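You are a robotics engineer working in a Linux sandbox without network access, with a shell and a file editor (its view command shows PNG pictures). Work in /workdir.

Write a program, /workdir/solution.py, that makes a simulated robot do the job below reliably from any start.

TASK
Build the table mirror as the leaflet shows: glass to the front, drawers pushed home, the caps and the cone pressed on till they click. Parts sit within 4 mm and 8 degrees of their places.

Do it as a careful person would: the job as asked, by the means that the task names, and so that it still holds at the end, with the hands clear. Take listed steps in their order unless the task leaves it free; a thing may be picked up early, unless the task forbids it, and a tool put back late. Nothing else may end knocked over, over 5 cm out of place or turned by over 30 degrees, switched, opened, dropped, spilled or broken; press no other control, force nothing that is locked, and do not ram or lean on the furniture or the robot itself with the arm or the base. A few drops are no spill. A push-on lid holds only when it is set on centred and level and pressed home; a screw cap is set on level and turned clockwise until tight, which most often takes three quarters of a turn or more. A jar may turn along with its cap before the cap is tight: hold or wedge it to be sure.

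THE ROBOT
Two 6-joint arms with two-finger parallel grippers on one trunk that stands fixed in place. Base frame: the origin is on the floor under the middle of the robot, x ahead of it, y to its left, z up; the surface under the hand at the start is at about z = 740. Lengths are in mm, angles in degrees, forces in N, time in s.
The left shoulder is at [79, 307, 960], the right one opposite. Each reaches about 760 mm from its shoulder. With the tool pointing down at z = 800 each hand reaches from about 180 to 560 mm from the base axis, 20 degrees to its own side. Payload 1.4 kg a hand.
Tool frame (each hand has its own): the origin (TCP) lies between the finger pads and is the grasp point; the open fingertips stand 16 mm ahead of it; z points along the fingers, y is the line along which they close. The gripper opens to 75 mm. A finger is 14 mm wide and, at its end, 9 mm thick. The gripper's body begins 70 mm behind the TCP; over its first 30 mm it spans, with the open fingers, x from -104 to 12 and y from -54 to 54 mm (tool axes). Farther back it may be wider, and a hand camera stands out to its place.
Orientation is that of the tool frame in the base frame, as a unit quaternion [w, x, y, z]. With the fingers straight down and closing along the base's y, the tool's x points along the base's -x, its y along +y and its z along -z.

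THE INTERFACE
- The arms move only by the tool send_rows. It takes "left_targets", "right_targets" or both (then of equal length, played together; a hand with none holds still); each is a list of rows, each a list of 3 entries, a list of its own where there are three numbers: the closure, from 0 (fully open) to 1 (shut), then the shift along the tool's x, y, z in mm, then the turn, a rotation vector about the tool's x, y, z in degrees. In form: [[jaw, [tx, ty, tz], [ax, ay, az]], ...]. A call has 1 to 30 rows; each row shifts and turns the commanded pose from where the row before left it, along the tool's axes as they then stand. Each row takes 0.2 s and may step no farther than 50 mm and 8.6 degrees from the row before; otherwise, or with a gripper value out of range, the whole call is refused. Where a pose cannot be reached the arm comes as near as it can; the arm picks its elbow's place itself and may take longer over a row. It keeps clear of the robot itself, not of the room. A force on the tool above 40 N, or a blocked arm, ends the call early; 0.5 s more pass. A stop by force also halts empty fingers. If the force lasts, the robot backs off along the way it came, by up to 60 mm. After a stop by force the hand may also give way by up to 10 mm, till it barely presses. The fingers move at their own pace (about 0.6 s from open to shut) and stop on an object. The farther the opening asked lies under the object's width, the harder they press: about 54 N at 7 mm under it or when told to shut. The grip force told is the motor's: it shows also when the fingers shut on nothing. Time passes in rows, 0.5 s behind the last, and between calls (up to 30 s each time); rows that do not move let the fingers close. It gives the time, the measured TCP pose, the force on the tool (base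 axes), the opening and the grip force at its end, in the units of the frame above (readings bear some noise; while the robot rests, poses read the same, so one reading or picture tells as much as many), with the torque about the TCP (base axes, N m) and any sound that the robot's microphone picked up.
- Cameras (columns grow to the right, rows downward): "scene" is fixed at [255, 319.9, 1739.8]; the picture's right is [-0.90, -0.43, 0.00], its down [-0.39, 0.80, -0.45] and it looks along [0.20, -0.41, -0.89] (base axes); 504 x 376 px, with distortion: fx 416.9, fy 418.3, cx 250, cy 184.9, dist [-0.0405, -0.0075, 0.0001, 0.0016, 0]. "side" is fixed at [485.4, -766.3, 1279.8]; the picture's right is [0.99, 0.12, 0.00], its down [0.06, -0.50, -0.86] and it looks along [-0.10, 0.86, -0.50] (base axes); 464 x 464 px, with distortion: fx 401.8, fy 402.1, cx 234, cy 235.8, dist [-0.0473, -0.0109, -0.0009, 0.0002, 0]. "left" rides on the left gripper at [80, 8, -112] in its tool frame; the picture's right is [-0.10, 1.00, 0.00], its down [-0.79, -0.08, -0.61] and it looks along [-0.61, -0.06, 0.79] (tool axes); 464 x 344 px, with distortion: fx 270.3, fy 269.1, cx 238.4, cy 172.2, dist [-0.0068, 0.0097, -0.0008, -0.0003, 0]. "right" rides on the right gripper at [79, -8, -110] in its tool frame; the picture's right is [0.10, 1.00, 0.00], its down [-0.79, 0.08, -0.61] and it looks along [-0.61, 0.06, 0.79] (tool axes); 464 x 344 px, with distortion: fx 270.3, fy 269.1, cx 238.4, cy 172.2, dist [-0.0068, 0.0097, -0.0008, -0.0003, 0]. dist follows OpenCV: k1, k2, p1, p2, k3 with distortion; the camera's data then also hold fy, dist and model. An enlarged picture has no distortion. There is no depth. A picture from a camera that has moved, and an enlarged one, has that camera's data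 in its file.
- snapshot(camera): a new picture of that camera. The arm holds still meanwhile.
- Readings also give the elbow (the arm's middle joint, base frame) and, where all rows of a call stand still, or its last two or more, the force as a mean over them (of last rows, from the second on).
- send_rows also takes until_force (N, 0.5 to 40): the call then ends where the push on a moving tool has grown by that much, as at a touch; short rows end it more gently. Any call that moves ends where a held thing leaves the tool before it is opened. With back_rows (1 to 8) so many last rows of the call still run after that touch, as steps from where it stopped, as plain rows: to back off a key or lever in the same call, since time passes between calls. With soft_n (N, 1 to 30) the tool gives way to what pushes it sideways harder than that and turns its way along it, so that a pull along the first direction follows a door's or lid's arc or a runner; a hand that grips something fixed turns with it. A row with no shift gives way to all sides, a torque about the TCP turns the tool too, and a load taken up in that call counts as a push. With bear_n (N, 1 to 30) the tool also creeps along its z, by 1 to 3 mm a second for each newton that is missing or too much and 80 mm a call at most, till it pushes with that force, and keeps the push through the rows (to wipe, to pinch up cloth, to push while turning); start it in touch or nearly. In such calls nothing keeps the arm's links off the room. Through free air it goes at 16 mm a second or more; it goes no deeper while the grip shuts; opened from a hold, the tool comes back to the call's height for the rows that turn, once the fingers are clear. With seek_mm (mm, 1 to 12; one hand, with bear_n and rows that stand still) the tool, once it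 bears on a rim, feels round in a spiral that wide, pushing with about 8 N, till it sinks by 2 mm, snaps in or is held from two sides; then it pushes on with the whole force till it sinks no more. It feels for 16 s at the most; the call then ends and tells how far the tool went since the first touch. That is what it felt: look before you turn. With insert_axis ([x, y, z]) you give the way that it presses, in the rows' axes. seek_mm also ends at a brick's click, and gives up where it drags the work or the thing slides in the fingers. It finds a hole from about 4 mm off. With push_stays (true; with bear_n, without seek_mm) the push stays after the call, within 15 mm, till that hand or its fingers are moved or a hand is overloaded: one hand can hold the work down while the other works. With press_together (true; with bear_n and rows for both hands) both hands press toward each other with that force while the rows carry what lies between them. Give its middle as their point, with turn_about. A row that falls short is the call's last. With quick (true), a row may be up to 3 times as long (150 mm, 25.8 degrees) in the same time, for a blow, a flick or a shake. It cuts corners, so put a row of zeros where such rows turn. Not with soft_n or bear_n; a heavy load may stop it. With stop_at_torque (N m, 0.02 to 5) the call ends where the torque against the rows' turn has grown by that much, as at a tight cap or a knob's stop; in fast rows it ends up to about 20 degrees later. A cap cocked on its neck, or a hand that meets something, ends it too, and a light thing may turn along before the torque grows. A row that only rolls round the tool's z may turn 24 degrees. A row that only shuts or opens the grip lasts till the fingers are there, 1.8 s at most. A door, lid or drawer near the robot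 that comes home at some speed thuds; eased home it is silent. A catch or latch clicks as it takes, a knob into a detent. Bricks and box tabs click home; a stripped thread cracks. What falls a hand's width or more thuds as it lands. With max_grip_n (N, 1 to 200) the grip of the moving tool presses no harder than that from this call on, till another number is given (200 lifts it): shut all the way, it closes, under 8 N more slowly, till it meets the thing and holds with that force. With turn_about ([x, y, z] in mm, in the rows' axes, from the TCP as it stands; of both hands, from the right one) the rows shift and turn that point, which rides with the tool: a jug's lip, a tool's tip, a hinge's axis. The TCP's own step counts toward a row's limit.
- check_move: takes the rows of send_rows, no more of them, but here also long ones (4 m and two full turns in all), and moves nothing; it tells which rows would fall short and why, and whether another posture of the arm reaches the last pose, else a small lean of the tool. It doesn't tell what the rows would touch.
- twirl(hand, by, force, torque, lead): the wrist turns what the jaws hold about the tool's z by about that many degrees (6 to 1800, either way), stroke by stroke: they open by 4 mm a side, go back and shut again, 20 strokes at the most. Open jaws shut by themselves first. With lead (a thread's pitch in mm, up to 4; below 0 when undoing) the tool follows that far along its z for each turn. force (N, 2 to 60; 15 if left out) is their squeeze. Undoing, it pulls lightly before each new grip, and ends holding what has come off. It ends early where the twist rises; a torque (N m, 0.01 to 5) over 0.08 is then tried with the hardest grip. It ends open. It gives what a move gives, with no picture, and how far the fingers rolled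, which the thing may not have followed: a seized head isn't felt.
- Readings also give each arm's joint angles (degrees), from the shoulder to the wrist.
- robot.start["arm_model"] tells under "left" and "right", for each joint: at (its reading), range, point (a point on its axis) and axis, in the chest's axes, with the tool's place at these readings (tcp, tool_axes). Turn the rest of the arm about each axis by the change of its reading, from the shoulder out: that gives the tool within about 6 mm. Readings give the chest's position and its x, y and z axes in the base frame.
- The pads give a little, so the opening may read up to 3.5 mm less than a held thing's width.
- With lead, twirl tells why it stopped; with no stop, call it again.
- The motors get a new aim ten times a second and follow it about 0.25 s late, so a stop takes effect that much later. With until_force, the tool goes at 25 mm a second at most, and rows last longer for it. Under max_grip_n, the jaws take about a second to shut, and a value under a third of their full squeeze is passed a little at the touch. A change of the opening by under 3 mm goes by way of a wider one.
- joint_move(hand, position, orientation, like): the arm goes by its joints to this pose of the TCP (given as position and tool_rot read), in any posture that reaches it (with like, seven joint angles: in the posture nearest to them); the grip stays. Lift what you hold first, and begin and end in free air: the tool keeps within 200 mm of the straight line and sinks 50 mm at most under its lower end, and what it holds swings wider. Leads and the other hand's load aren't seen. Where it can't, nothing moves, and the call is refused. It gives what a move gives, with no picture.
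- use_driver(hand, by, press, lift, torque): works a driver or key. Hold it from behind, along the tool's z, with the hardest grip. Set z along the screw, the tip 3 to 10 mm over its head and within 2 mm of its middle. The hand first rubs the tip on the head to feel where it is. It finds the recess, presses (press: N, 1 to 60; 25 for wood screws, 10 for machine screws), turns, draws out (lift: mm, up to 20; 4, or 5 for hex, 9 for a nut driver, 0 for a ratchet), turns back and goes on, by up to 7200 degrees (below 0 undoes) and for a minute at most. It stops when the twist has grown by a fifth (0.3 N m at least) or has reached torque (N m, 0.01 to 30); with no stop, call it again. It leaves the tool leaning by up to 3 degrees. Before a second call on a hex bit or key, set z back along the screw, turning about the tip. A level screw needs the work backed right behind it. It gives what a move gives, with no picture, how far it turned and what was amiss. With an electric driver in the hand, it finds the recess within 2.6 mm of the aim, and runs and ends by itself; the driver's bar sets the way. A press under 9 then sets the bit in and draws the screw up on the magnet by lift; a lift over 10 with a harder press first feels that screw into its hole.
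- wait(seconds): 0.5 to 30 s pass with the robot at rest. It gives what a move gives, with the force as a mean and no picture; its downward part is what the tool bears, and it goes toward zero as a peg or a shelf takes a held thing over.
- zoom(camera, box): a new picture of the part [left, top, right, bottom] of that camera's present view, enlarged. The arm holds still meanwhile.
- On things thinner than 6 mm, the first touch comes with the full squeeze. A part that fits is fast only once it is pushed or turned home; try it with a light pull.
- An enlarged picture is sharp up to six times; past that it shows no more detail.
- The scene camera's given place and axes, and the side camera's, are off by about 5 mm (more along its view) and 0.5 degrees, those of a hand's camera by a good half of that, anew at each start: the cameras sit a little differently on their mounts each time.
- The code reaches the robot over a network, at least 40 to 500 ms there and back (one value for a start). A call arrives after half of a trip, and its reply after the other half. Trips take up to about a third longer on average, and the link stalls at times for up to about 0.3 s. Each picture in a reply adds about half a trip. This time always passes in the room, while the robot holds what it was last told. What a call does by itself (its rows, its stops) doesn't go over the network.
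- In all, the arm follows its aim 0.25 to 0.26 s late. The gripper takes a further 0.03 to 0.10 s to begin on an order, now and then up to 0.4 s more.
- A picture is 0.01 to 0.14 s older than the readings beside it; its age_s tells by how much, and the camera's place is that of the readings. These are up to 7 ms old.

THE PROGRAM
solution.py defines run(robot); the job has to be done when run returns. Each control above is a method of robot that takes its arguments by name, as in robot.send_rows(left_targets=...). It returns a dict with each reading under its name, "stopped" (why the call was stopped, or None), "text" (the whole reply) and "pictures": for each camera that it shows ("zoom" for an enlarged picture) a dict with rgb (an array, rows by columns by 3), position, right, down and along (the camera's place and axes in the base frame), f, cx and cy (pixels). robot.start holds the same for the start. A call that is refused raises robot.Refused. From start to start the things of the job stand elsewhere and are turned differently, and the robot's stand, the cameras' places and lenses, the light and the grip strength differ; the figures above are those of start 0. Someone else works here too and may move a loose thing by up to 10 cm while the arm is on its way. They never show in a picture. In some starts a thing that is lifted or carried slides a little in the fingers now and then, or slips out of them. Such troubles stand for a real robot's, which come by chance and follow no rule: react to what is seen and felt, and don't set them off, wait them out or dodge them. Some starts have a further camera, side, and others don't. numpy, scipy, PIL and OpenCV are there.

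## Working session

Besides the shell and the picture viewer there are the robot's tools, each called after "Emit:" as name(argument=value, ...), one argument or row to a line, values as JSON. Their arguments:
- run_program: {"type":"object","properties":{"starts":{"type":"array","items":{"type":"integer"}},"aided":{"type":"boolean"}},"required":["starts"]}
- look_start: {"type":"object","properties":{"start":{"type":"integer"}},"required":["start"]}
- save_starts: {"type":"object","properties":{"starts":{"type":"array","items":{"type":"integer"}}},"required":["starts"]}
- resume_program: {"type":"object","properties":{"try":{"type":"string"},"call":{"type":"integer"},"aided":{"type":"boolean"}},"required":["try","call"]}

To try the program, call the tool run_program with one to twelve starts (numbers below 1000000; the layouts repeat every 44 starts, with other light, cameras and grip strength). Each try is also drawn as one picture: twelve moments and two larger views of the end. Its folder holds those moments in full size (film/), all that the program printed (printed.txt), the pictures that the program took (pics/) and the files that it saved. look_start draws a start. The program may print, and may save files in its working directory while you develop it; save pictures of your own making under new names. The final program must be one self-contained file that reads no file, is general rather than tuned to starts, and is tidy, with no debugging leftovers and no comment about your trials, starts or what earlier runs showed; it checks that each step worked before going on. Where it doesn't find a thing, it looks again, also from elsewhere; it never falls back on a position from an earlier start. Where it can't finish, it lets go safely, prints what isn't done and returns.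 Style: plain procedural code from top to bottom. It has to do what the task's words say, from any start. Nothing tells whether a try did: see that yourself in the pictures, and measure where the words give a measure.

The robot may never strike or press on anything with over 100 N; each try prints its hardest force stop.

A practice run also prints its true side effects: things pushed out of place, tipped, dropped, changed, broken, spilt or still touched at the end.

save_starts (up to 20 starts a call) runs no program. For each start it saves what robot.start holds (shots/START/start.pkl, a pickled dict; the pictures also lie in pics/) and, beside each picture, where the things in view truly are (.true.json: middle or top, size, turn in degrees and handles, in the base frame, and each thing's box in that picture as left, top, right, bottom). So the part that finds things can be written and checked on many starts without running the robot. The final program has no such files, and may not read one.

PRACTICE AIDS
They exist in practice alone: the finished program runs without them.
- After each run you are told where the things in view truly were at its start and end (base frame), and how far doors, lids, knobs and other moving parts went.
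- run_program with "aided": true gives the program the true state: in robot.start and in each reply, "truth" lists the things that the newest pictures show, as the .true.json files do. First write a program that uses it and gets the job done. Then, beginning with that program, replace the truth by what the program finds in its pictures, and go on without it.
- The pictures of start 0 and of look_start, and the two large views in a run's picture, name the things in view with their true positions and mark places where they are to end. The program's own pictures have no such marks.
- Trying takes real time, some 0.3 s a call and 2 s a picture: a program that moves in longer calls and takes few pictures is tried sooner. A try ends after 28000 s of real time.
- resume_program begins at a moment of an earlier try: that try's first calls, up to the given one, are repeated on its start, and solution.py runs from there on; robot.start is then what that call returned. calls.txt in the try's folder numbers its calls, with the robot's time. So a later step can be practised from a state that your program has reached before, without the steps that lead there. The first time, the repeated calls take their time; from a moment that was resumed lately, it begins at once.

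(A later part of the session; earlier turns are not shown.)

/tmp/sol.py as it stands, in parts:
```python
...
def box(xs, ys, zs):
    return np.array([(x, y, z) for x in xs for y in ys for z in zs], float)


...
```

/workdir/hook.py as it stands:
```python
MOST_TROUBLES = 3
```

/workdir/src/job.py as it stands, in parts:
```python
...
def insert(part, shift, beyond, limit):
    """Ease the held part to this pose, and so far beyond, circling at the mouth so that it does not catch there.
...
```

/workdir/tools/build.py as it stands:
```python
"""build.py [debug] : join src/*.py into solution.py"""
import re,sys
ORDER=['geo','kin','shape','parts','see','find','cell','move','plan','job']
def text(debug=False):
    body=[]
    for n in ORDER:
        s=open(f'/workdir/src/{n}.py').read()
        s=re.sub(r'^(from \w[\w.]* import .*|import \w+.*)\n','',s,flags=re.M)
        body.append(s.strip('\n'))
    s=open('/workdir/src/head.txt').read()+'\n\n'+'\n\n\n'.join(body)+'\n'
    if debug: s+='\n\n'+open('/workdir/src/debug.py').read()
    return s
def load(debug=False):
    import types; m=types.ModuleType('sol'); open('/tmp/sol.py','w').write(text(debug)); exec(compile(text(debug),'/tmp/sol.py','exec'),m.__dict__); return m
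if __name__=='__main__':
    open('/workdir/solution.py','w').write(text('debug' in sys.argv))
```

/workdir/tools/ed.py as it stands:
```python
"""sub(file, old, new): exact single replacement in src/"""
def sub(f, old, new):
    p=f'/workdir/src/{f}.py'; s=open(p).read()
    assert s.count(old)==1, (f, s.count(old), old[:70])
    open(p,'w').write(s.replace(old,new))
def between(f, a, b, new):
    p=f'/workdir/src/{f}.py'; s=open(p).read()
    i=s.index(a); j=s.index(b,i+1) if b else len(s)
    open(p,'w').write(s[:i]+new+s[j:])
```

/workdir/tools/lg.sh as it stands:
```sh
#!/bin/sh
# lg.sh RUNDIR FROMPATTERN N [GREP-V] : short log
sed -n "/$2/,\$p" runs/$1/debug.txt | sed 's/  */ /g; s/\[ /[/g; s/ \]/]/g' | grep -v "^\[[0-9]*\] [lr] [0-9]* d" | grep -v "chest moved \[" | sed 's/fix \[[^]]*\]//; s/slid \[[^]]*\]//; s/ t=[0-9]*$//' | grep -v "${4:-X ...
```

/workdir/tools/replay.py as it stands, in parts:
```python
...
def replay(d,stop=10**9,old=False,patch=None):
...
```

```bash
cd /workdir; echo "MOST_TROUBLES = 4" > hook.py; cat > tools/brief.sh <<'E'
#!/bin/sh
# brief.sh RUNDIR : main events
grep -E "TAKE|TROUBLE|STUCK|WENT_IN|MEASURE|END|Error|MUCH|PUSH_HOME" runs/$1/debug.txt | sed 's/  */ /g; s/\[ /[/g; s/ \]/]/g; s/ t=[0-9]*$//; s/ inchest \[[^]]*\]//; s/ True / /; s/(\([0-9.]*\),[0-9.]*,\([0-9]*\))/(\2)/; s/ est .*//; s/ drawer//' | grep -v "${2:-XXX}" | cut -c1-130
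E
```

```text
(no output)
```

Emit:
run_program(
  starts=[0,5,8],
  aided=true,
)

```text
start 0: the program ran to its end; ended at 784 s after 424 calls; force stops 0; side effects: none; picture: runs/021_start0/film.png
truly, at the start (base frame, mm): cream drawer chest middle [517.0, -57.0, 785.0], turned -89.0 degrees; green mini drawer middle [396.0, 186.0, 765.0], turned -89.0 degrees; pink mini drawer middle [543.0, 189.0, 765.0], turned -89.0 degrees; purple mini drawer middle [397.0, 96.0, 765.0], turned -89.0 degrees; gold mirror post middle [485.0, -232.0, 805.0], turned -89.0 degrees; gold mirror post middle [486.0, -312.0, 805.0], turned -89.0 degrees; round pink mirror middle [576.0, -271.0, 812.0], turned -89.0 degrees; blue earring dish middle [373.0, -65.0, 756.0], turned 11.0 degrees; white post cap middle [369.0, -204.0, 759.0], turned -6.0 degrees; white post cap middle [386.0, -269.0, 759.0], turned -89.0 degrees; yellow ring cone middle [387.0, -329.0, 773.0], turned -89.0 degrees; wooden parts stand middle [531.0, -272.0, 781.0], turned -89.0 degrees; white washing basket middle [575.0, 390.0, 785.0], turned 180.0 degrees; lilac t-shirt middle [598.0, 398.0, 788.0]; green felt board middle [472.0, -68.0, 744.0], turned -89.0 degrees; folded lilac t-shirt middle [519.0, -584.0, 769.0], turned -89.0 degrees
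truly, at the end (base frame, mm): cream drawer chest middle [450.0, -96.0, 785.0], turned -129.0 degrees; green mini drawer middle [485.0, -41.0, 777.0], turned -128.0 degrees; pink mini drawer middle [445.0, -91.0, 777.0], turned -128.0 degrees; purple mini drawer middle [405.0, -142.0, 777.0], turned -127.0 degrees; gold mirror post middle [425.0, -170.0, 853.0], turned -129.0 degrees; gold mirror post middle [517.0, -55.0, 853.0], turned 51.0 degrees; round pink mirror middle [471.0, -113.0, 885.0], turned -129.0 degrees; blue earring dish middle [460.0, -53.0, 808.0], turned -74.0 degrees; white post cap middle [425.0, -170.0, 910.0], turned -30.0 degrees; white post cap middle [517.0, -55.0, 910.0], turned -67.0 degrees; yellow ring cone middle [402.0, -121.0, 825.0], turned 142.0 degrees
The mirror is built.

start 5: the program ran to its end; ended at 838 s after 473 calls; force stops 0; side effects: none; picture: runs/021_start5/film.png
truly, at the start (base frame, mm): cream drawer chest middle [430.0, 37.0, 785.0], turned -91.0 degrees; green mini drawer middle [318.0, 284.0, 765.0], turned -91.0 degrees; pink mini drawer middle [465.0, 281.0, 765.0], turned -91.0 degrees; purple mini drawer middle [316.0, 194.0, 765.0], turned -91.0 degrees; gold mirror post middle [392.0, -138.0, 805.0], turned -91.0 degrees; gold mirror post middle [390.0, -218.0, 805.0], turned -91.0 degrees; round pink mirror middle [481.0, -179.0, 812.0], turned -91.0 degrees; blue earring dish middle [311.0, 86.0, 756.0], turned 53.0 degrees; white post cap middle [292.0, -111.0, 759.0], turned -91.0 degrees; white post cap middle [291.0, -171.0, 759.0], turned -91.0 degrees; yellow ring cone middle [273.0, -230.0, 773.0], turned 17.0 degrees; green felt board middle [385.0,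 28.0, 744.0], turned -91.0 degrees; wooden parts stand middle [436.0, -179.0, 781.0], turned -91.0 degrees; table mirror leaflet middle [665.0, -53.0, 873.0], turned -92.0 degrees; folded lilac t-shirt middle [419.0, -484.0, 769.0], turned -89.0 degrees; folded lilac t-shirt middle [436.0, -479.0, 749.0], turned -91.0 degrees
truly, at the end (base frame, mm): cream drawer chest middle [472.0, 42.0, 785.0], turned -91.0 degrees; green mini drawer middle [466.0, 106.0, 777.0], turned -92.0 degrees; pink mini drawer middle [465.0, 42.0, 777.0], turned -92.0 degrees; purple mini drawer middle [464.0, -22.0, 777.0], turned -91.0 degrees; gold mirror post middle [500.0, 115.0, 853.0], turned -91.0 degrees; gold mirror post middle [497.0, -33.0, 853.0], turned -91.0 degrees; round pink mirror middle [498.0, 43.0, 885.0], turned -91.0 degrees; blue earring dish middle [454.0, 81.0, 808.0], turned -8.0 degrees; white post cap middle [497.0, -33.0, 910.0], turned -137.0 degrees; white post cap middle [500.0, 115.0, 910.0], turned -137.0 degrees; yellow ring cone middle [449.0, -8.0, 825.0], turned -59.0 degrees; folded lilac t-shirt middle [419.0, -484.0, 769.0], turned -89.0 degrees; folded lilac t-shirt middle [436.0, -479.0, 749.0], turned -91.0 degrees; white washing basket middle [475.0, 490.0, 785.0], turned -180.0 degrees; wooden parts stand middle [436.0, -179.0, 781.0], turned -91.0 degrees; lilac t-shirt middle [497.0, 498.0, 788.0]
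Trouble: the pink drawer is not seen where it was
The mirror is built.

start 8: the program ran to its end; ended at 735 s after 422 calls; force stops 0; side effects: none; picture: runs/021_start8/film.png
truly, at the start (base frame, mm): cream drawer chest middle [418.0, -79.0, 785.0], turned -12.0 degrees; green mini drawer middle [349.0, 185.0, 765.0], turned -89.0 degrees; pink mini drawer middle [511.0, 179.0, 765.0], turned -133.0 degrees; purple mini drawer middle [350.0, 95.0, 765.0], turned -89.0 degrees; gold mirror post middle [438.0, -233.0, 805.0], turned -89.0 degrees; gold mirror post middle [439.0, -313.0, 805.0], turned -89.0 degrees; round pink mirror middle [528.0, -272.0, 812.0], turned -89.0 degrees; blue earring dish middle [619.0, 18.0, 748.0], turned 1.0 degrees; white post cap middle [348.0, -221.0, 759.0], turned 90.0 degrees; white post cap middle [338.0, -270.0, 759.0], turned -89.0 degrees; yellow ring cone middle [353.0, -349.0, 773.0], turned 28.0 degrees; wooden parts stand middle [483.0, -273.0, 781.0], turned -89.0 degrees; green felt board middle [425.0, -69.0, 744.0], turned -89.0 degrees; folded lilac t-shirt middle [469.0, -584.0, 769.0], turned -89.0 degrees; folded lilac t-shirt middle [486.0, -579.0, 749.0], turned -91.0 degrees
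truly, at the end (base frame, mm): cream drawer chest middle [472.0, -72.0, 785.0], turned -88.0 degrees; green mini drawer middle [463.0, -9.0, 777.0], turned -89.0 degrees; pink mini drawer middle [465.0, -73.0, 777.0], turned -90.0 degrees; purple mini drawer middle [466.0, -137.0, 777.0], turned -89.0 degrees; gold mirror post middle [500.0, -145.0, 853.0], turned 92.0 degrees; gold mirror post middle [496.0, 2.0, 853.0], turned -88.0 degrees; round pink mirror middle [498.0, -72.0, 885.0], turned -88.0 degrees; blue earring dish middle [451.0, -33.0, 808.0], turned 17.0 degrees; white post cap middle [500.0, -145.0, 910.0], turned 121.0 degrees; white post cap middle [496.0, 2.0, 910.0], turned 32.0 degrees; yellow ring cone middle [451.0, -123.0, 825.0], turned -60.0 degrees; wooden parts stand middle [483.0, -273.0, 781.0], turned -89.0 degrees; white washing basket middle [525.0, 390.0, 785.0], turned -180.0 degrees; folded lilac t-shirt middle [469.0, -584.0, 769.0], turned -89.0 degrees
Trouble: not well seated: green drawer
Trouble: the pink drawer is not seen where it was
The mirror is built.
```

```bash
cd /workdir; cp solution.py /workdir/v/sol_021.py; sh tools/brief.sh 021_start0; sh tools/brief.sh 021_start8 "TAKE\|PUSH"
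```

```text
[32] TAKE dish left pitch 12 w 44.2 cost 2.4
[52] TAKE chest right pitch 24 w 22.4 cost 4.9
[64] held chest slid MUCH [1.2 -0.1 1.7 0.3 -4.2 -0.4]
[76] TAKE purple left pitch 30 w 58 cost 0.8
[101] WENT_IN purple []
[106] MEASURE purple 0.78(509) off [0.1 -45.4 1.] r[0.7 -0. -0.2] err [0.5 0.1 0.7] ttilt 0
[106] PUSH_HOME purple
[118] MEASURE purple 0.68(62) off [0.7 0.6 0.] r[-0. -0. 0.6] err [1.4 -0.1 0.1] ttilt 0
[118] TAKE green left pitch 30 w 58 cost 0.0
[142] WENT_IN green []
[147] MEASURE green 0.73(514) off [-0.2 -45. 0.9] r[0.7 0. 0.3] err [-0.2 0.3 0.8] ttilt 0
[147] PUSH_HOME green
[158] MEASURE green 0.60(61) off [-0.1 1. 0.] r[-0. -0. -0.1] err [0.6 0.9 0.1] ttilt 0
[158] TAKE pink left pitch 30 w 58 cost 2.5
[182] WENT_IN pink []
[187] MEASURE pink 0.76(511) off [-0.2 -45.2 1.] r[0.8 0.1 0.3] err [0.1 -0.8 1.1] ttilt 0
[187] PUSH_HOME pink
[200] MEASURE pink 0.47(60) off [0.4 0.8 0.] r[-0. 0. 0.3] err [1.2 0.3 0.1] ttilt 0
[200] TAKE cone right pitch 12 w 23.8 cost 0.7
[222] WENT_IN cone ['snap']
[227] MEASURE cone 0.74(131) off [-0.1 0.1 -0.4] r[-0.1 0.6 75.] err [0.5 -0. -0.6] ttilt 0
[227] TAKE dish left pitch 22 w 44.2 cost 0.5
[252] WENT_IN dish []
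[257] MEASURE dish 0.69(366) off [0.1 0.2 -0.2] r[-0.1 -0.1 90.] err [-0.1 0.4 0.1] ttilt 0
[257] TAKE post 1 right pitch 24 w 13.8 cost 0.0
[286] WENT_IN post 1 []
[291] MEASURE post 1 0.84(295) off [0.1 -0.1 -1.1] r[0.5 -0.3 -179.7] err [0.4 0.3 0.] ttilt 0
[291] TAKE post 2 right pitch 24 w 13.8 cost 0.0
[313] WENT_IN post 2 []
[318] MEASURE post 2 0.81(292) off [-0.1 -0. -1.3] r[0.6 -0.1 -179.8] err [0.6 0.2 -1.] ttilt 0
[318] TAKE mirror right pitch 15 w 9.8 cost 1.1
[338] WENT_IN mirror []
[344] chest moved MUCH [-0.6 2.1 -0.1 0.6 0.2 0.2]
[344] MEASURE mirror 0.71(416) off [0.2 -0.1 0.2] r[0.3 -0.1 -0.3] err [0.6 0.6 0.8] ttilt 0
[344] TAKE cap 2 right pitch 44 w 26.6 cost 1.5
[364] WENT_IN cap 2 ['snap']
[369] MEASURE cap 2 0.73(153) off [0.1 -0.1 0.1] r[0.3 1.2 165.] err [-0.1 0.4 -0.5] ttilt 0
[369] TAKE cap 1 right pitch 22 w 26.6 cost 0.4
[388] STUCK cap 1 []
[399] STUCK cap 1 []
[411] WENT_IN cap 1 ['snap']
[416] MEASURE cap 1 0.73(137) off [0.9 -0.3 1.1] r[-0.3 0.6 150.] err [0.7 -0.5 0.4] ttilt 0
[419] MEASURE mirror 0.70(318) off [0.3 -0.1 0.5] r[0.3 -0.2 -0.1] err [0.4 -0.7 1.2] ttilt 0
[419] MEASURE post 1 False 0.47(14) off [-0.2 -0.1 0.] r[-0.2 -0.1 -180.] err [-0.2 -0. 0.9] ttilt 0
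[419] MEASURE post 2 False 0.75(19) off [-0.3 0.1 -0.] r[-0.3 0.1 180.] err [0.6 -0.5 0.7] ttilt 0
[419] MEASURE green 0.56(31) off [-0.1 0.6 0.] r[-0. 0. -0.1] err [0.7 0.5 0.2] ttilt 0
[419] MEASURE pink 0.46(34) off [0.2 0.4 -0.] r[0. -0. 0.1] err [0.9 -0.1 0.1] ttilt 0
[419] MEASURE purple 0.51(36) off [0.3 0.3 0.] r[-0. 0. 0.2] err [0.2 -1.1 0.] ttilt 0
[419] MEASURE dish 0.69(133) off [0.2 0.2 -0.7] r[-0.6 -0. 90.] err [-0.1 0.7 -0.4] ttilt 0
[419] MEASURE cone 0.64(46) off [-0.4 -1.1 -1.1] r[-0.1 0.7 75.] err [0.1 -1.2 -1.3] ttilt 0
[419] MEASURE cap 1 False 0.00(0) NONE
[419] MEASURE cap 2 False 0.00(0) NONE
[423] MEASURE cap 1 0.60(34) off [0.2 0.1 0.3] r[0.4 0.2 150.] err [0.5 0.1 -0.1] ttilt 0
[423] MEASURE cap 2 0.81(64) off [-0. 0. 0.9] r[-1.8 -2. 165.] err [1.2 -0.1 -0.1] ttilt 0
[424] END t=1111 cpu=136
[80] WENT_IN purple []
[85] MEASURE purple 0.78(514) off [0.2 -46.5 0.8] r[1.1 0.3 -0.5] err [0.6 -1.4 1.8] ttilt 0
[87] chest moved MUCH [-0.5 -2.2 -0. 0.4 0.3 0.]
[96] MEASURE purple 0.71(52) off [-0. 0.5 0.] r[-0. -0. -0.] err [-0.9 -0.5 0.1] ttilt 0
[114] chest moved MUCH [-2. 1.1 -0.4 -0.1 -0.2 2.]
[118] WENT_IN green []
[123] chest moved MUCH [-1.6 0.8 2.2 -1. -1.9 -0.2]
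[123] MEASURE green 0.82(538) off [-0. -50.2 1.5] r[4.6 0.3 -0.1] err [0.3 2.3 -0.5] ttilt 7
[135] MEASURE green 0.57(62) off [-0.8 -1.9 0.] r[-0. 0. -0.7] err [-1.5 1.1 -0.1] ttilt 0
[138] MEASURE green 0.57(41) off [-0.5 -1.9 -0.] r[0. -0. -0.4] err [-1.2 1.2 0.1] ttilt 0
[141] MEASURE green 0.56(71) off [-0.9 -1.7 0.1] r[-0.1 0. -0.9] err [-1.6 1.1 0.1] ttilt 0
[141] TROUBLE not well seated: green
[159] MEASURE green 0.73(55) off [-0.5 0.5 0.] r[-0. 0. -0.4] err [-1.3 0.4 0.2] ttilt 0
[162] TROUBLE the pink is not seen where it was
[191] WENT_IN pink []
[196] MEASURE pink 0.75(505) off [-0.1 -44.4 0.8] r[0.4 0.2 0.] err [-0.1 1.2 0.6] ttilt 0
[207] MEASURE pink 0.69(63) off [-0.3 0.9 -0.] r[0. -0. -0.3] err [-1.2 0.4 0.1] ttilt 0
[233] WENT_IN cone ['snap']
[238] MEASURE cone 0.73(177) off [-0. -0.2 0.3] r[0.4 -0.2 90.] err [-0.4 0.2 0.2] ttilt 0
[260] STUCK dish []
[271] STUCK dish []
[282] WENT_IN dish []
[287] MEASURE dish 0.55(339) off [0.9 2.5 -0.4] r[-1.7 2.4 75.] err [0.4 3.5 -0.1] ttilt 0
[293] post 1 moved MUCH [3.3 0.2 0.6 -0.1 0.1 -0.1] r[-1.1 -0.4 -1.] err [0.5 3.7 0.5] ttilt 0
[308] WENT_IN post 1 []
[313] MEASURE post 1 0.84(262) off [-0.2 0.2 -0.6] r[-0.1 0.2 0.8] err [-1.3 0.3 0.] ttilt 0
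[316] post 2 moved MUCH [2.5 1.2 0.3 0.8 -2.4 -3.5] r[-0.4 -0.8 -1.1] err [1.9 1.2 -0.5] ttilt 0
[333] WENT_IN post 2 []
[338] MEASURE post 2 0.82(284) off [-0. -0.1 -0.9] r[1.1 -0.4 -180.] err [-0.4 0.9 -0.3] ttilt 0
[361] WENT_IN mirror []
[367] MEASURE mirror 0.72(446) off [0. -0.3 0.4] r[0.3 -0.4 -0.2] err [-0.7 0.1 1.1] ttilt 0
[385] WENT_IN cap 2 ['snap']
[390] chest moved MUCH [0.3 -2.4 0.7 -0.3 0.2 -0.3]
[390] MEASURE cap 2 0.71(158) off [0.5 -0.1 0.5] r[0.7 -1.3 165.] err [0.2 0.4 0.2] ttilt 0
[410] WENT_IN cap 1 ['snap']
[415] MEASURE cap 1 0.66(118) off [1.1 -0.1 1.] r[0.1 1.5 165.] err [-0.2 -0.3 0.2] ttilt 0
[418] MEASURE mirror 0.74(338) off [0.2 -0.2 0.5] r[0.5 -0.1 -0.1] err [-0.7 -0.1 1.3] ttilt 0
[418] MEASURE post 1 False 0.46(18) off [-0.1 -0. 0.] r[-0. 0.1 0.] err [-1. 0.4 0.7] ttilt 0
[418] MEASURE post 2 False 0.70(21) off [-0.4 0.1 -0.] r[0. -0. 180.] err [-0.1 0.1 1.1] ttilt 0
[418] MEASURE green 0.54(34) off [-0.2 0.3 0.] r[-0. 0. -0.2] err [-1. 0.3 -0.1] ttilt 0
[418] MEASURE pink 0.56(34) off [-0.2 0.3 0.] r[0. -0. -0.2] err [-1. -0.2 0.1] ttilt 0
[418] MEASURE purple 0.63(36) off [-0. 0.4 -0.] r[0. -0. -0.] err [-0.9 0.5 0.2] ttilt 0
[418] MEASURE dish 0.66(139) off [0.4 -0.7 -0.3] r[-1. 0.7 75.] err [-0.2 0.5 -0.2] ttilt 0
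[418] MEASURE cone 0.61(42) off [-0.4 -1.1 -1.] r[-0.5 0.1 90.] err [-0.9 -0.7 -1.1] ttilt 0
[418] MEASURE cap 1 False 0.00(0) NONE
[418] MEASURE cap 2 False 0.00(0) NONE
[421] MEASURE cap 1 0.68(57) off [0. 0.2 0.3] r[-0. 0.1 165.] err [-1. 1.1 -0.6] ttilt 0
[421] MEASURE cap 2 0.74(73) off [0. -0.2 0.8] r[-0.7 -0.7 165.] err [0.2 0.5 0.2] ttilt 0
[422] END t=1063 cpu=129
```

View /workdir/runs/021_start0/film.png

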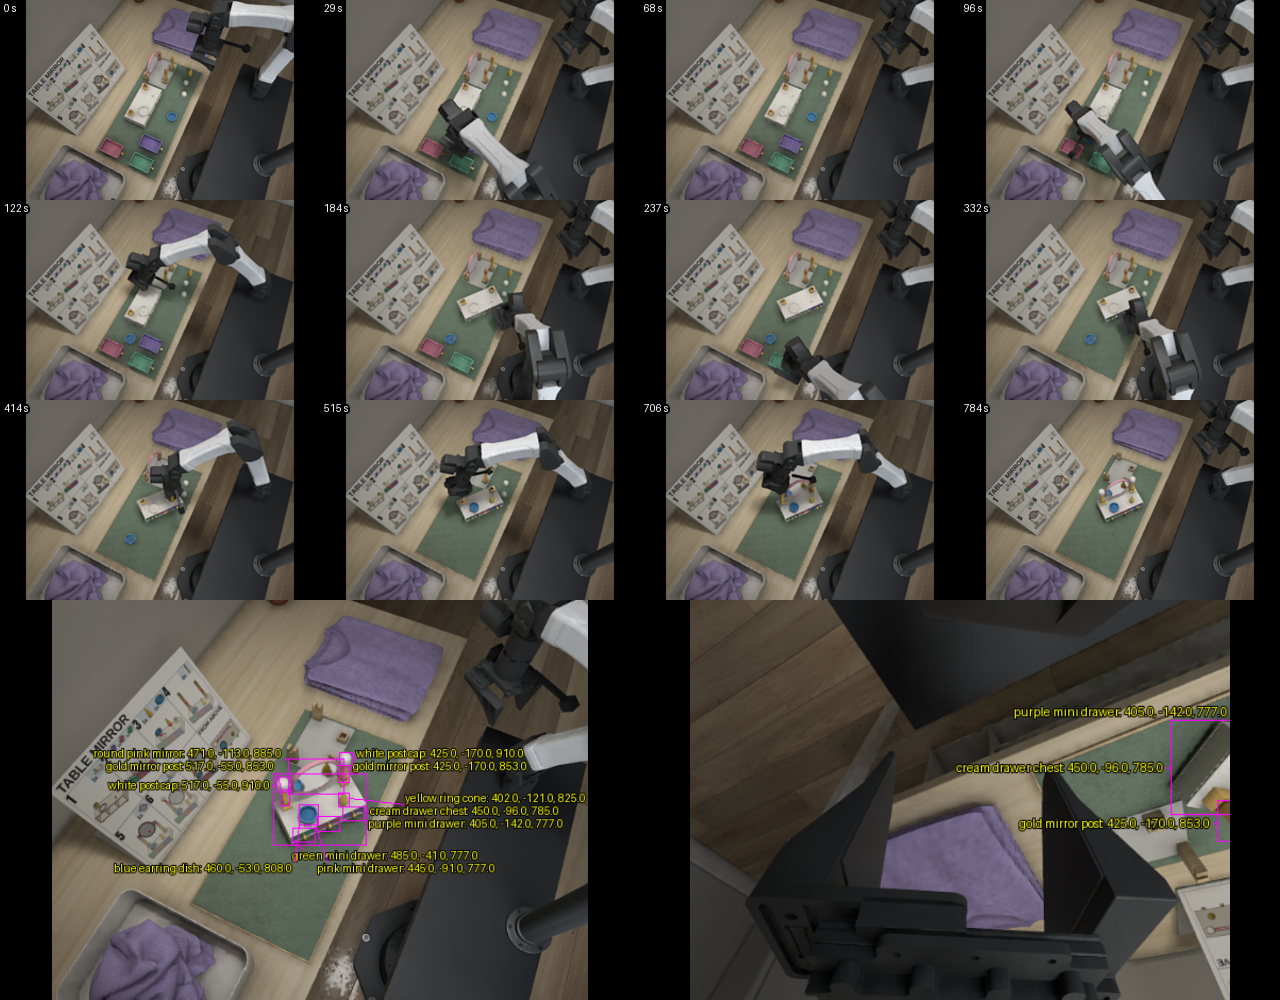

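```bash
cd /workdir; sh tools/lg.sh 021_start8 "TAKE dish" 40 "LOOK" | cut -c1-120; sh tools/lg.sh 021_start0 "TAKE cap 1" 30 "LOOK"| cut -c1-120; sh tools/brief.sh 021_start5 "TAKE\|PUSH\|MEAS\|WENT"; cat tools/replay.py
```

```text
[238] TAKE dish left pitch 37 w 44.2 cost 2.5
[244] dish moved [-0.9 0.2 -0.2 -0.1 -0.6 0.] inchest [-84.7 152.4 -9.] r[-0. -0.1 88.6] err [1.7 3.4 -0.7] ttilt 0
[246] dish moved [0.2 -0.1 -0.1 0.1 0.1 -0.] inchest [-84.6 152.6 -9.2] r[-0. 0. 88.6] err [1.8 3.6 -0.8] ttilt 0
[249] LINE_UP
[253] held dish  inchest [-39.6 -17.1 127.6] r[0.2 0.2 74.9] err [-0. 3.5 -1.5] ttilt 0
[256] held dish  inchest [-40.4 -18.2 71.8] r[-0.3 0.4 75.1] err [0.2 3.5 -0.4] ttilt 1
[259] held dish  inchest [-39.9 -19.7 61.9] r[0.2 -0.6 75.2] err [0.6 2.9 -0.4] ttilt 1
[260] lag [-1.1 -3.2 -2.9]
[260] STUCK dish []
[261] LINE_UP
[264] held dish  inchest [-39.5 -20.4 125.8] r[-0. 0.3 74.7] err [0.3 3.3 -0.2] ttilt 0
[267] held dish  inchest [-39.2 -18.8 71.3] r[-0.8 0.5 74.9] err [0.4 3. 0.] ttilt 0
[270] held dish  inchest [-40.1 -19. 62.3] r[-0.1 -0.5 75.] err [0.4 2.7 -0.] ttilt 1
[271] lag [0.2 -3.2 -2.9]
[271] STUCK dish []
[272] LINE_UP
[275] held dish  inchest [-41.7 -20.7 126.6] r[0.5 -0.3 74.9] err [-0. 2.7 0.5] ttilt 1
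[278] held dish  inchest [-39.2 -21. 72.1] r[-0.7 0.3 74.7] err [0.5 2.7 -0.1] ttilt 1
[281] held dish  inchest [-40.6 -21.3 60.2] r[-0.1 -0.5 75.2] err [-0. 2.4 -0.] ttilt 1
[282] lag [-0.6 -4.3 -2.5]
[282] WENT_IN dish []
[282] LET_GO
[285] INSPECT left
[287] MEASURE dish True 0.55(0.68,0.72,339) off [0.9 2.5 -0.4] inchest [-39.3 -16.6 51.9] r[-1.7 2.4 75.] err [0.4 3.5 -
[287] NEXT_STEP
[287] BRING post 1
[287] TAKE post 1 right pitch 24 w 13.8 cost 1.4
[291] post 1 moved [-1.2 -0.2 -0.5 -1.2 0.3 1.1] inchest [240.7 -40.6 4.2] r[-1. -0.3 -0.9] err [0.5 0.4 -0.1] ttilt 0
[293] post 1 moved MUCH [3.3 0.2 0.6 -0.1 0.1 -0.1] inchest [240.7 -37.4 4.8] r[-1.1 -0.4 -1.] err [0.5 3.7 0.5] ttilt 0
[296] LINE_UP
[300] held post 1  inchest [-103.1 -13.8 145.4] r[-0.2 -0.3 0.6] err [-0.6 3.9 -1.1] ttilt 1
[303] held post 1  inchest [-72.1 26.8 88.4] r[0.4 -0.2 -0.4] err [-0.7 3.4 -1.] ttilt 2
[306] held post 1  inchest [-73.3 25.8 77.5] r[-0.2 -0.3 -0.1] err [-1. 3.1 -0.9] ttilt 1
[307] lag [-0.3 -1.4 -0.2]
[308] lag [0. -1.1 -1.6]
[308] WENT_IN post 1 []
[308] LET_GO
[311] INSPECT right
[313] MEASURE post 1 True 0.84(0.86,0.96,262) off [-0.2 0.2 -0.6] inchest [-74.4 26.6 51.7] r[-0.1 0.2 0.8] err [-1.3 0.
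[313] NEXT_STEP
[369] TAKE cap 1 right pitch 22 w 26.6 cost 0.4
[372] cap 1 moved [0.4 -0.3 0.1 0. 0. -0.] inchest [175. 57.2 -1.] r[0.7 -0.7 128.5] err [-0.1 -0.7 -0.7] ttilt 0
[374] cap 1 moved [0.1 -0.1 0. 0. 0. -0.] inchest [175. 57.4 -1.] r[0.7 -0.7 128.5] err [-0.1 -0.5 -0.7] ttilt 0
[377] LINE_UP
[381] held cap 1  inchest [-63.8 -35.6 232.6] r[0.6 -0.1 149.8] err [1.3 -0.6 1.4] ttilt 1
[384] held cap 1  inchest [-72.9 26.2 168.3] r[-1.5 -0. 149.8] err [1.3 -0.4 1.3] ttilt 2
[387] held cap 1  inchest [-74.5 25.4 163.1] r[-0. 0.4 150.3] err [0.5 -0.5 -0.] ttilt 0
[388] lag [2.7 -1.2 -5.9]
[388] STUCK cap 1 []
[389] LINE_UP
[392] held cap 1  inchest [-1.2 -55.3 307.1] r[-0.6 0.1 150.2] err [0.9 -0.4 -0.1] ttilt 1
[395] held cap 1  inchest [-71.9 23.5 172.4] r[-0.8 -0.2 149.7] err [0.9 -0.9 0.5] ttilt 1
[398] held cap 1  inchest [-73.5 27. 161.1] r[-0.4 0.3 150.] err [0.8 -1. 1.2] ttilt 1
[399] lag [2.5 -1.2 -5.9]
[399] STUCK cap 1 []
[400] LINE_UP
[403] held cap 1  inchest [-2.7 -46.5 305.7] r[0.3 -0. 150.4] err [1.1 -0.5 0.5] ttilt 1
[406] held cap 1  inchest [-70.2 23. 172.7] r[-1.4 -0.2 149.9] err [0.9 -1. 0.7] ttilt 1
[409] held cap 1  inchest [-73.1 26.2 163.4] r[-0.2 0.1 149.8] err [0.7 -0.8 0.4] ttilt 1
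[410] lag [0.4 0.9 0.6]
[411] lag [1.4 0.3 -2.4]
[411] WENT_IN cap 1 ['snap']
[411] LET_GO
[414] INSPECT right
[416] MEASURE cap 1 True 0.73(0.85,0.80,137) off [0.9 -0.3 1.1] inchest [-73.2 26.1 151.4] r[-0.3 0.6 150.] err [0.7 -0.
[416] NEXT_STEP
[416] INSPECT
[419] MEASURE mirror True 0.70(0.75,0.91,318) off [0.3 -0.1 0.5] inchest [0.3 26.4 138.2] r[0.3 -0.2 -0.1] err [0.4 -0.7
[419] MEASURE post 1 False 0.47(0.48,0.97,14) off [-0.2 -0.1 0.] inchest [-74.4 26.4 52.3] r[-0.2 -0.1 -180.] err [-0.2 
[419] MEASURE post 2 False 0.75(0.77,0.96,19) off [-0.3 0.1 -0.] inchest [74. 26.5 52.3] r[-0.3 0.1 180.] err [0.6 -0.5 
[75] chest moved MUCH [1.8 -2.4 0.8 0.3 -0.2 -0.1]
[77] TROUBLE the pink is not seen where it was
[129] green moved MUCH [0.3 -2. 5.4 -3.5 -2.1 0.1] r[-0.4 0.4 0.] err [-2.2 1. 1.3] ttilt 0
[265] STUCK cone []
[314] post 2 moved MUCH [1. 0.8 0.3 0.4 -2.2 2.6] r[-0.1 -1.2 -0.3] err [-0.8 -1.4 0.3] ttilt 0
[330] STUCK post 2 []
[363] chest moved MUCH [-3.9 -1.4 -0.6 0.6 0.3 0.3]
[393] chest moved MUCH [1.8 -4.3 -0.2 -0. 0.1 -0.2]
[414] chest moved MUCH [-0.7 3. -0.1 -0.8 0. -0.4]
[417] cap 2 moved MUCH [3.1 1.2 -0.1 -0. -0. -0.] r[0.4 1.1 92.2] err [0.5 0.4 -0.3] ttilt 0
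[453] chest moved MUCH [0.5 3.1 0. 0.6 0.2 -0.1]
[473] END t=1161 cpu=138
"""replay.py RUN_DIR : run the present sources on the recorded replies (output in /tmp/replay); import and use replay(dir, stop=N) to halt at call N"""
import sys,os,pickle,cv2; sys.path.insert(0,'/workdir/tools')
import build
class Halt(BaseException): pass
class Fake:
    class Refused(Exception): pass
    def __init__(s,d,stop): s.f=open(d+'/replies.pkl','rb'); s.start=pickle.load(s.f); s.n=0; s.stop=stop
    def __getattr__(s,name):
        def f(**kw):
            if s.n>=s.stop: raise Halt('stop')
            try: c,k,r=pickle.load(s.f)
            except EOFError: raise Halt('end of record')
            s.n+=1
            if c!=name or set(k)!=set(kw): raise Halt(f'diverged at {s.n}: {c} {list(k)} vs {name} {list(kw)}')
            for p in r['pictures'].values(): p['rgb']=cv2.imdecode(p['rgb'],1)
            return r
        return f
def replay(d,stop=10**9,old=False,patch=None):
    d=os.path.abspath(d); os.environ['REPLAY']='1'; os.makedirs('/tmp/replay',exist_ok=True)
    if old:
        import types; m=types.ModuleType('sol'); exec(compile(open(d+'/solution.py').read(),d+'/solution.py','exec'),m.__dict__)
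    else: m=build.load(True)
    os.chdir('/tmp/replay'); r=Fake(d,stop)
    if patch: patch(m)
    try: m.run(r)
    except Halt as e: print(e)
    return m,r
if __name__=='__main__': replay(sys.argv[1])
```

```bash
cd /workdir; cat > /tmp/a.py <<'E'
import sys,resource; sys.path.insert(0,'/workdir/tools')
from replay import *
m,r=replay('/workdir/runs/021_start0',130)
print(resource.getrusage(resource.RUSAGE_SELF).ru_maxrss/1024,'MB')
E
OMP_NUM_THREADS=1 python3 /tmp/a.py; du -sh runs/021_start0; df -h /workdir | tail -1
```

```text
stop
420.74609375 MB
95M	runs/021_start0
/dev/vda        252G  3.6G   78G   5% /
```

```bash
cd /workdir; cat > /tmp/e.py <<'E'
import sys; sys.path.insert(0,'/workdir/tools')
from ed import *
sub('shape',"    return np.array([(x, y, z) for x in xs for y in ys for z in zs], float)","    return np.stack(np.meshgrid(xs, ys, zs, indexing='ij'), axis=-1).reshape(-1, 3).astype(float)")
E
python3 /tmp/e.py; OMP_NUM_THREADS=1 python3 /tmp/a.py; python3 tools/build.py debug; echo "MOST_TROUBLES = 6" > hook.py
```

```text
start (86, 85)
overview (275, 274) [597 422]
take_stock (315, 317) 
calibrate (179, 317) 
calibrate (176, 317) 
set_chest (181, 397) 
fit_drawer (224, 397) 
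stop
```

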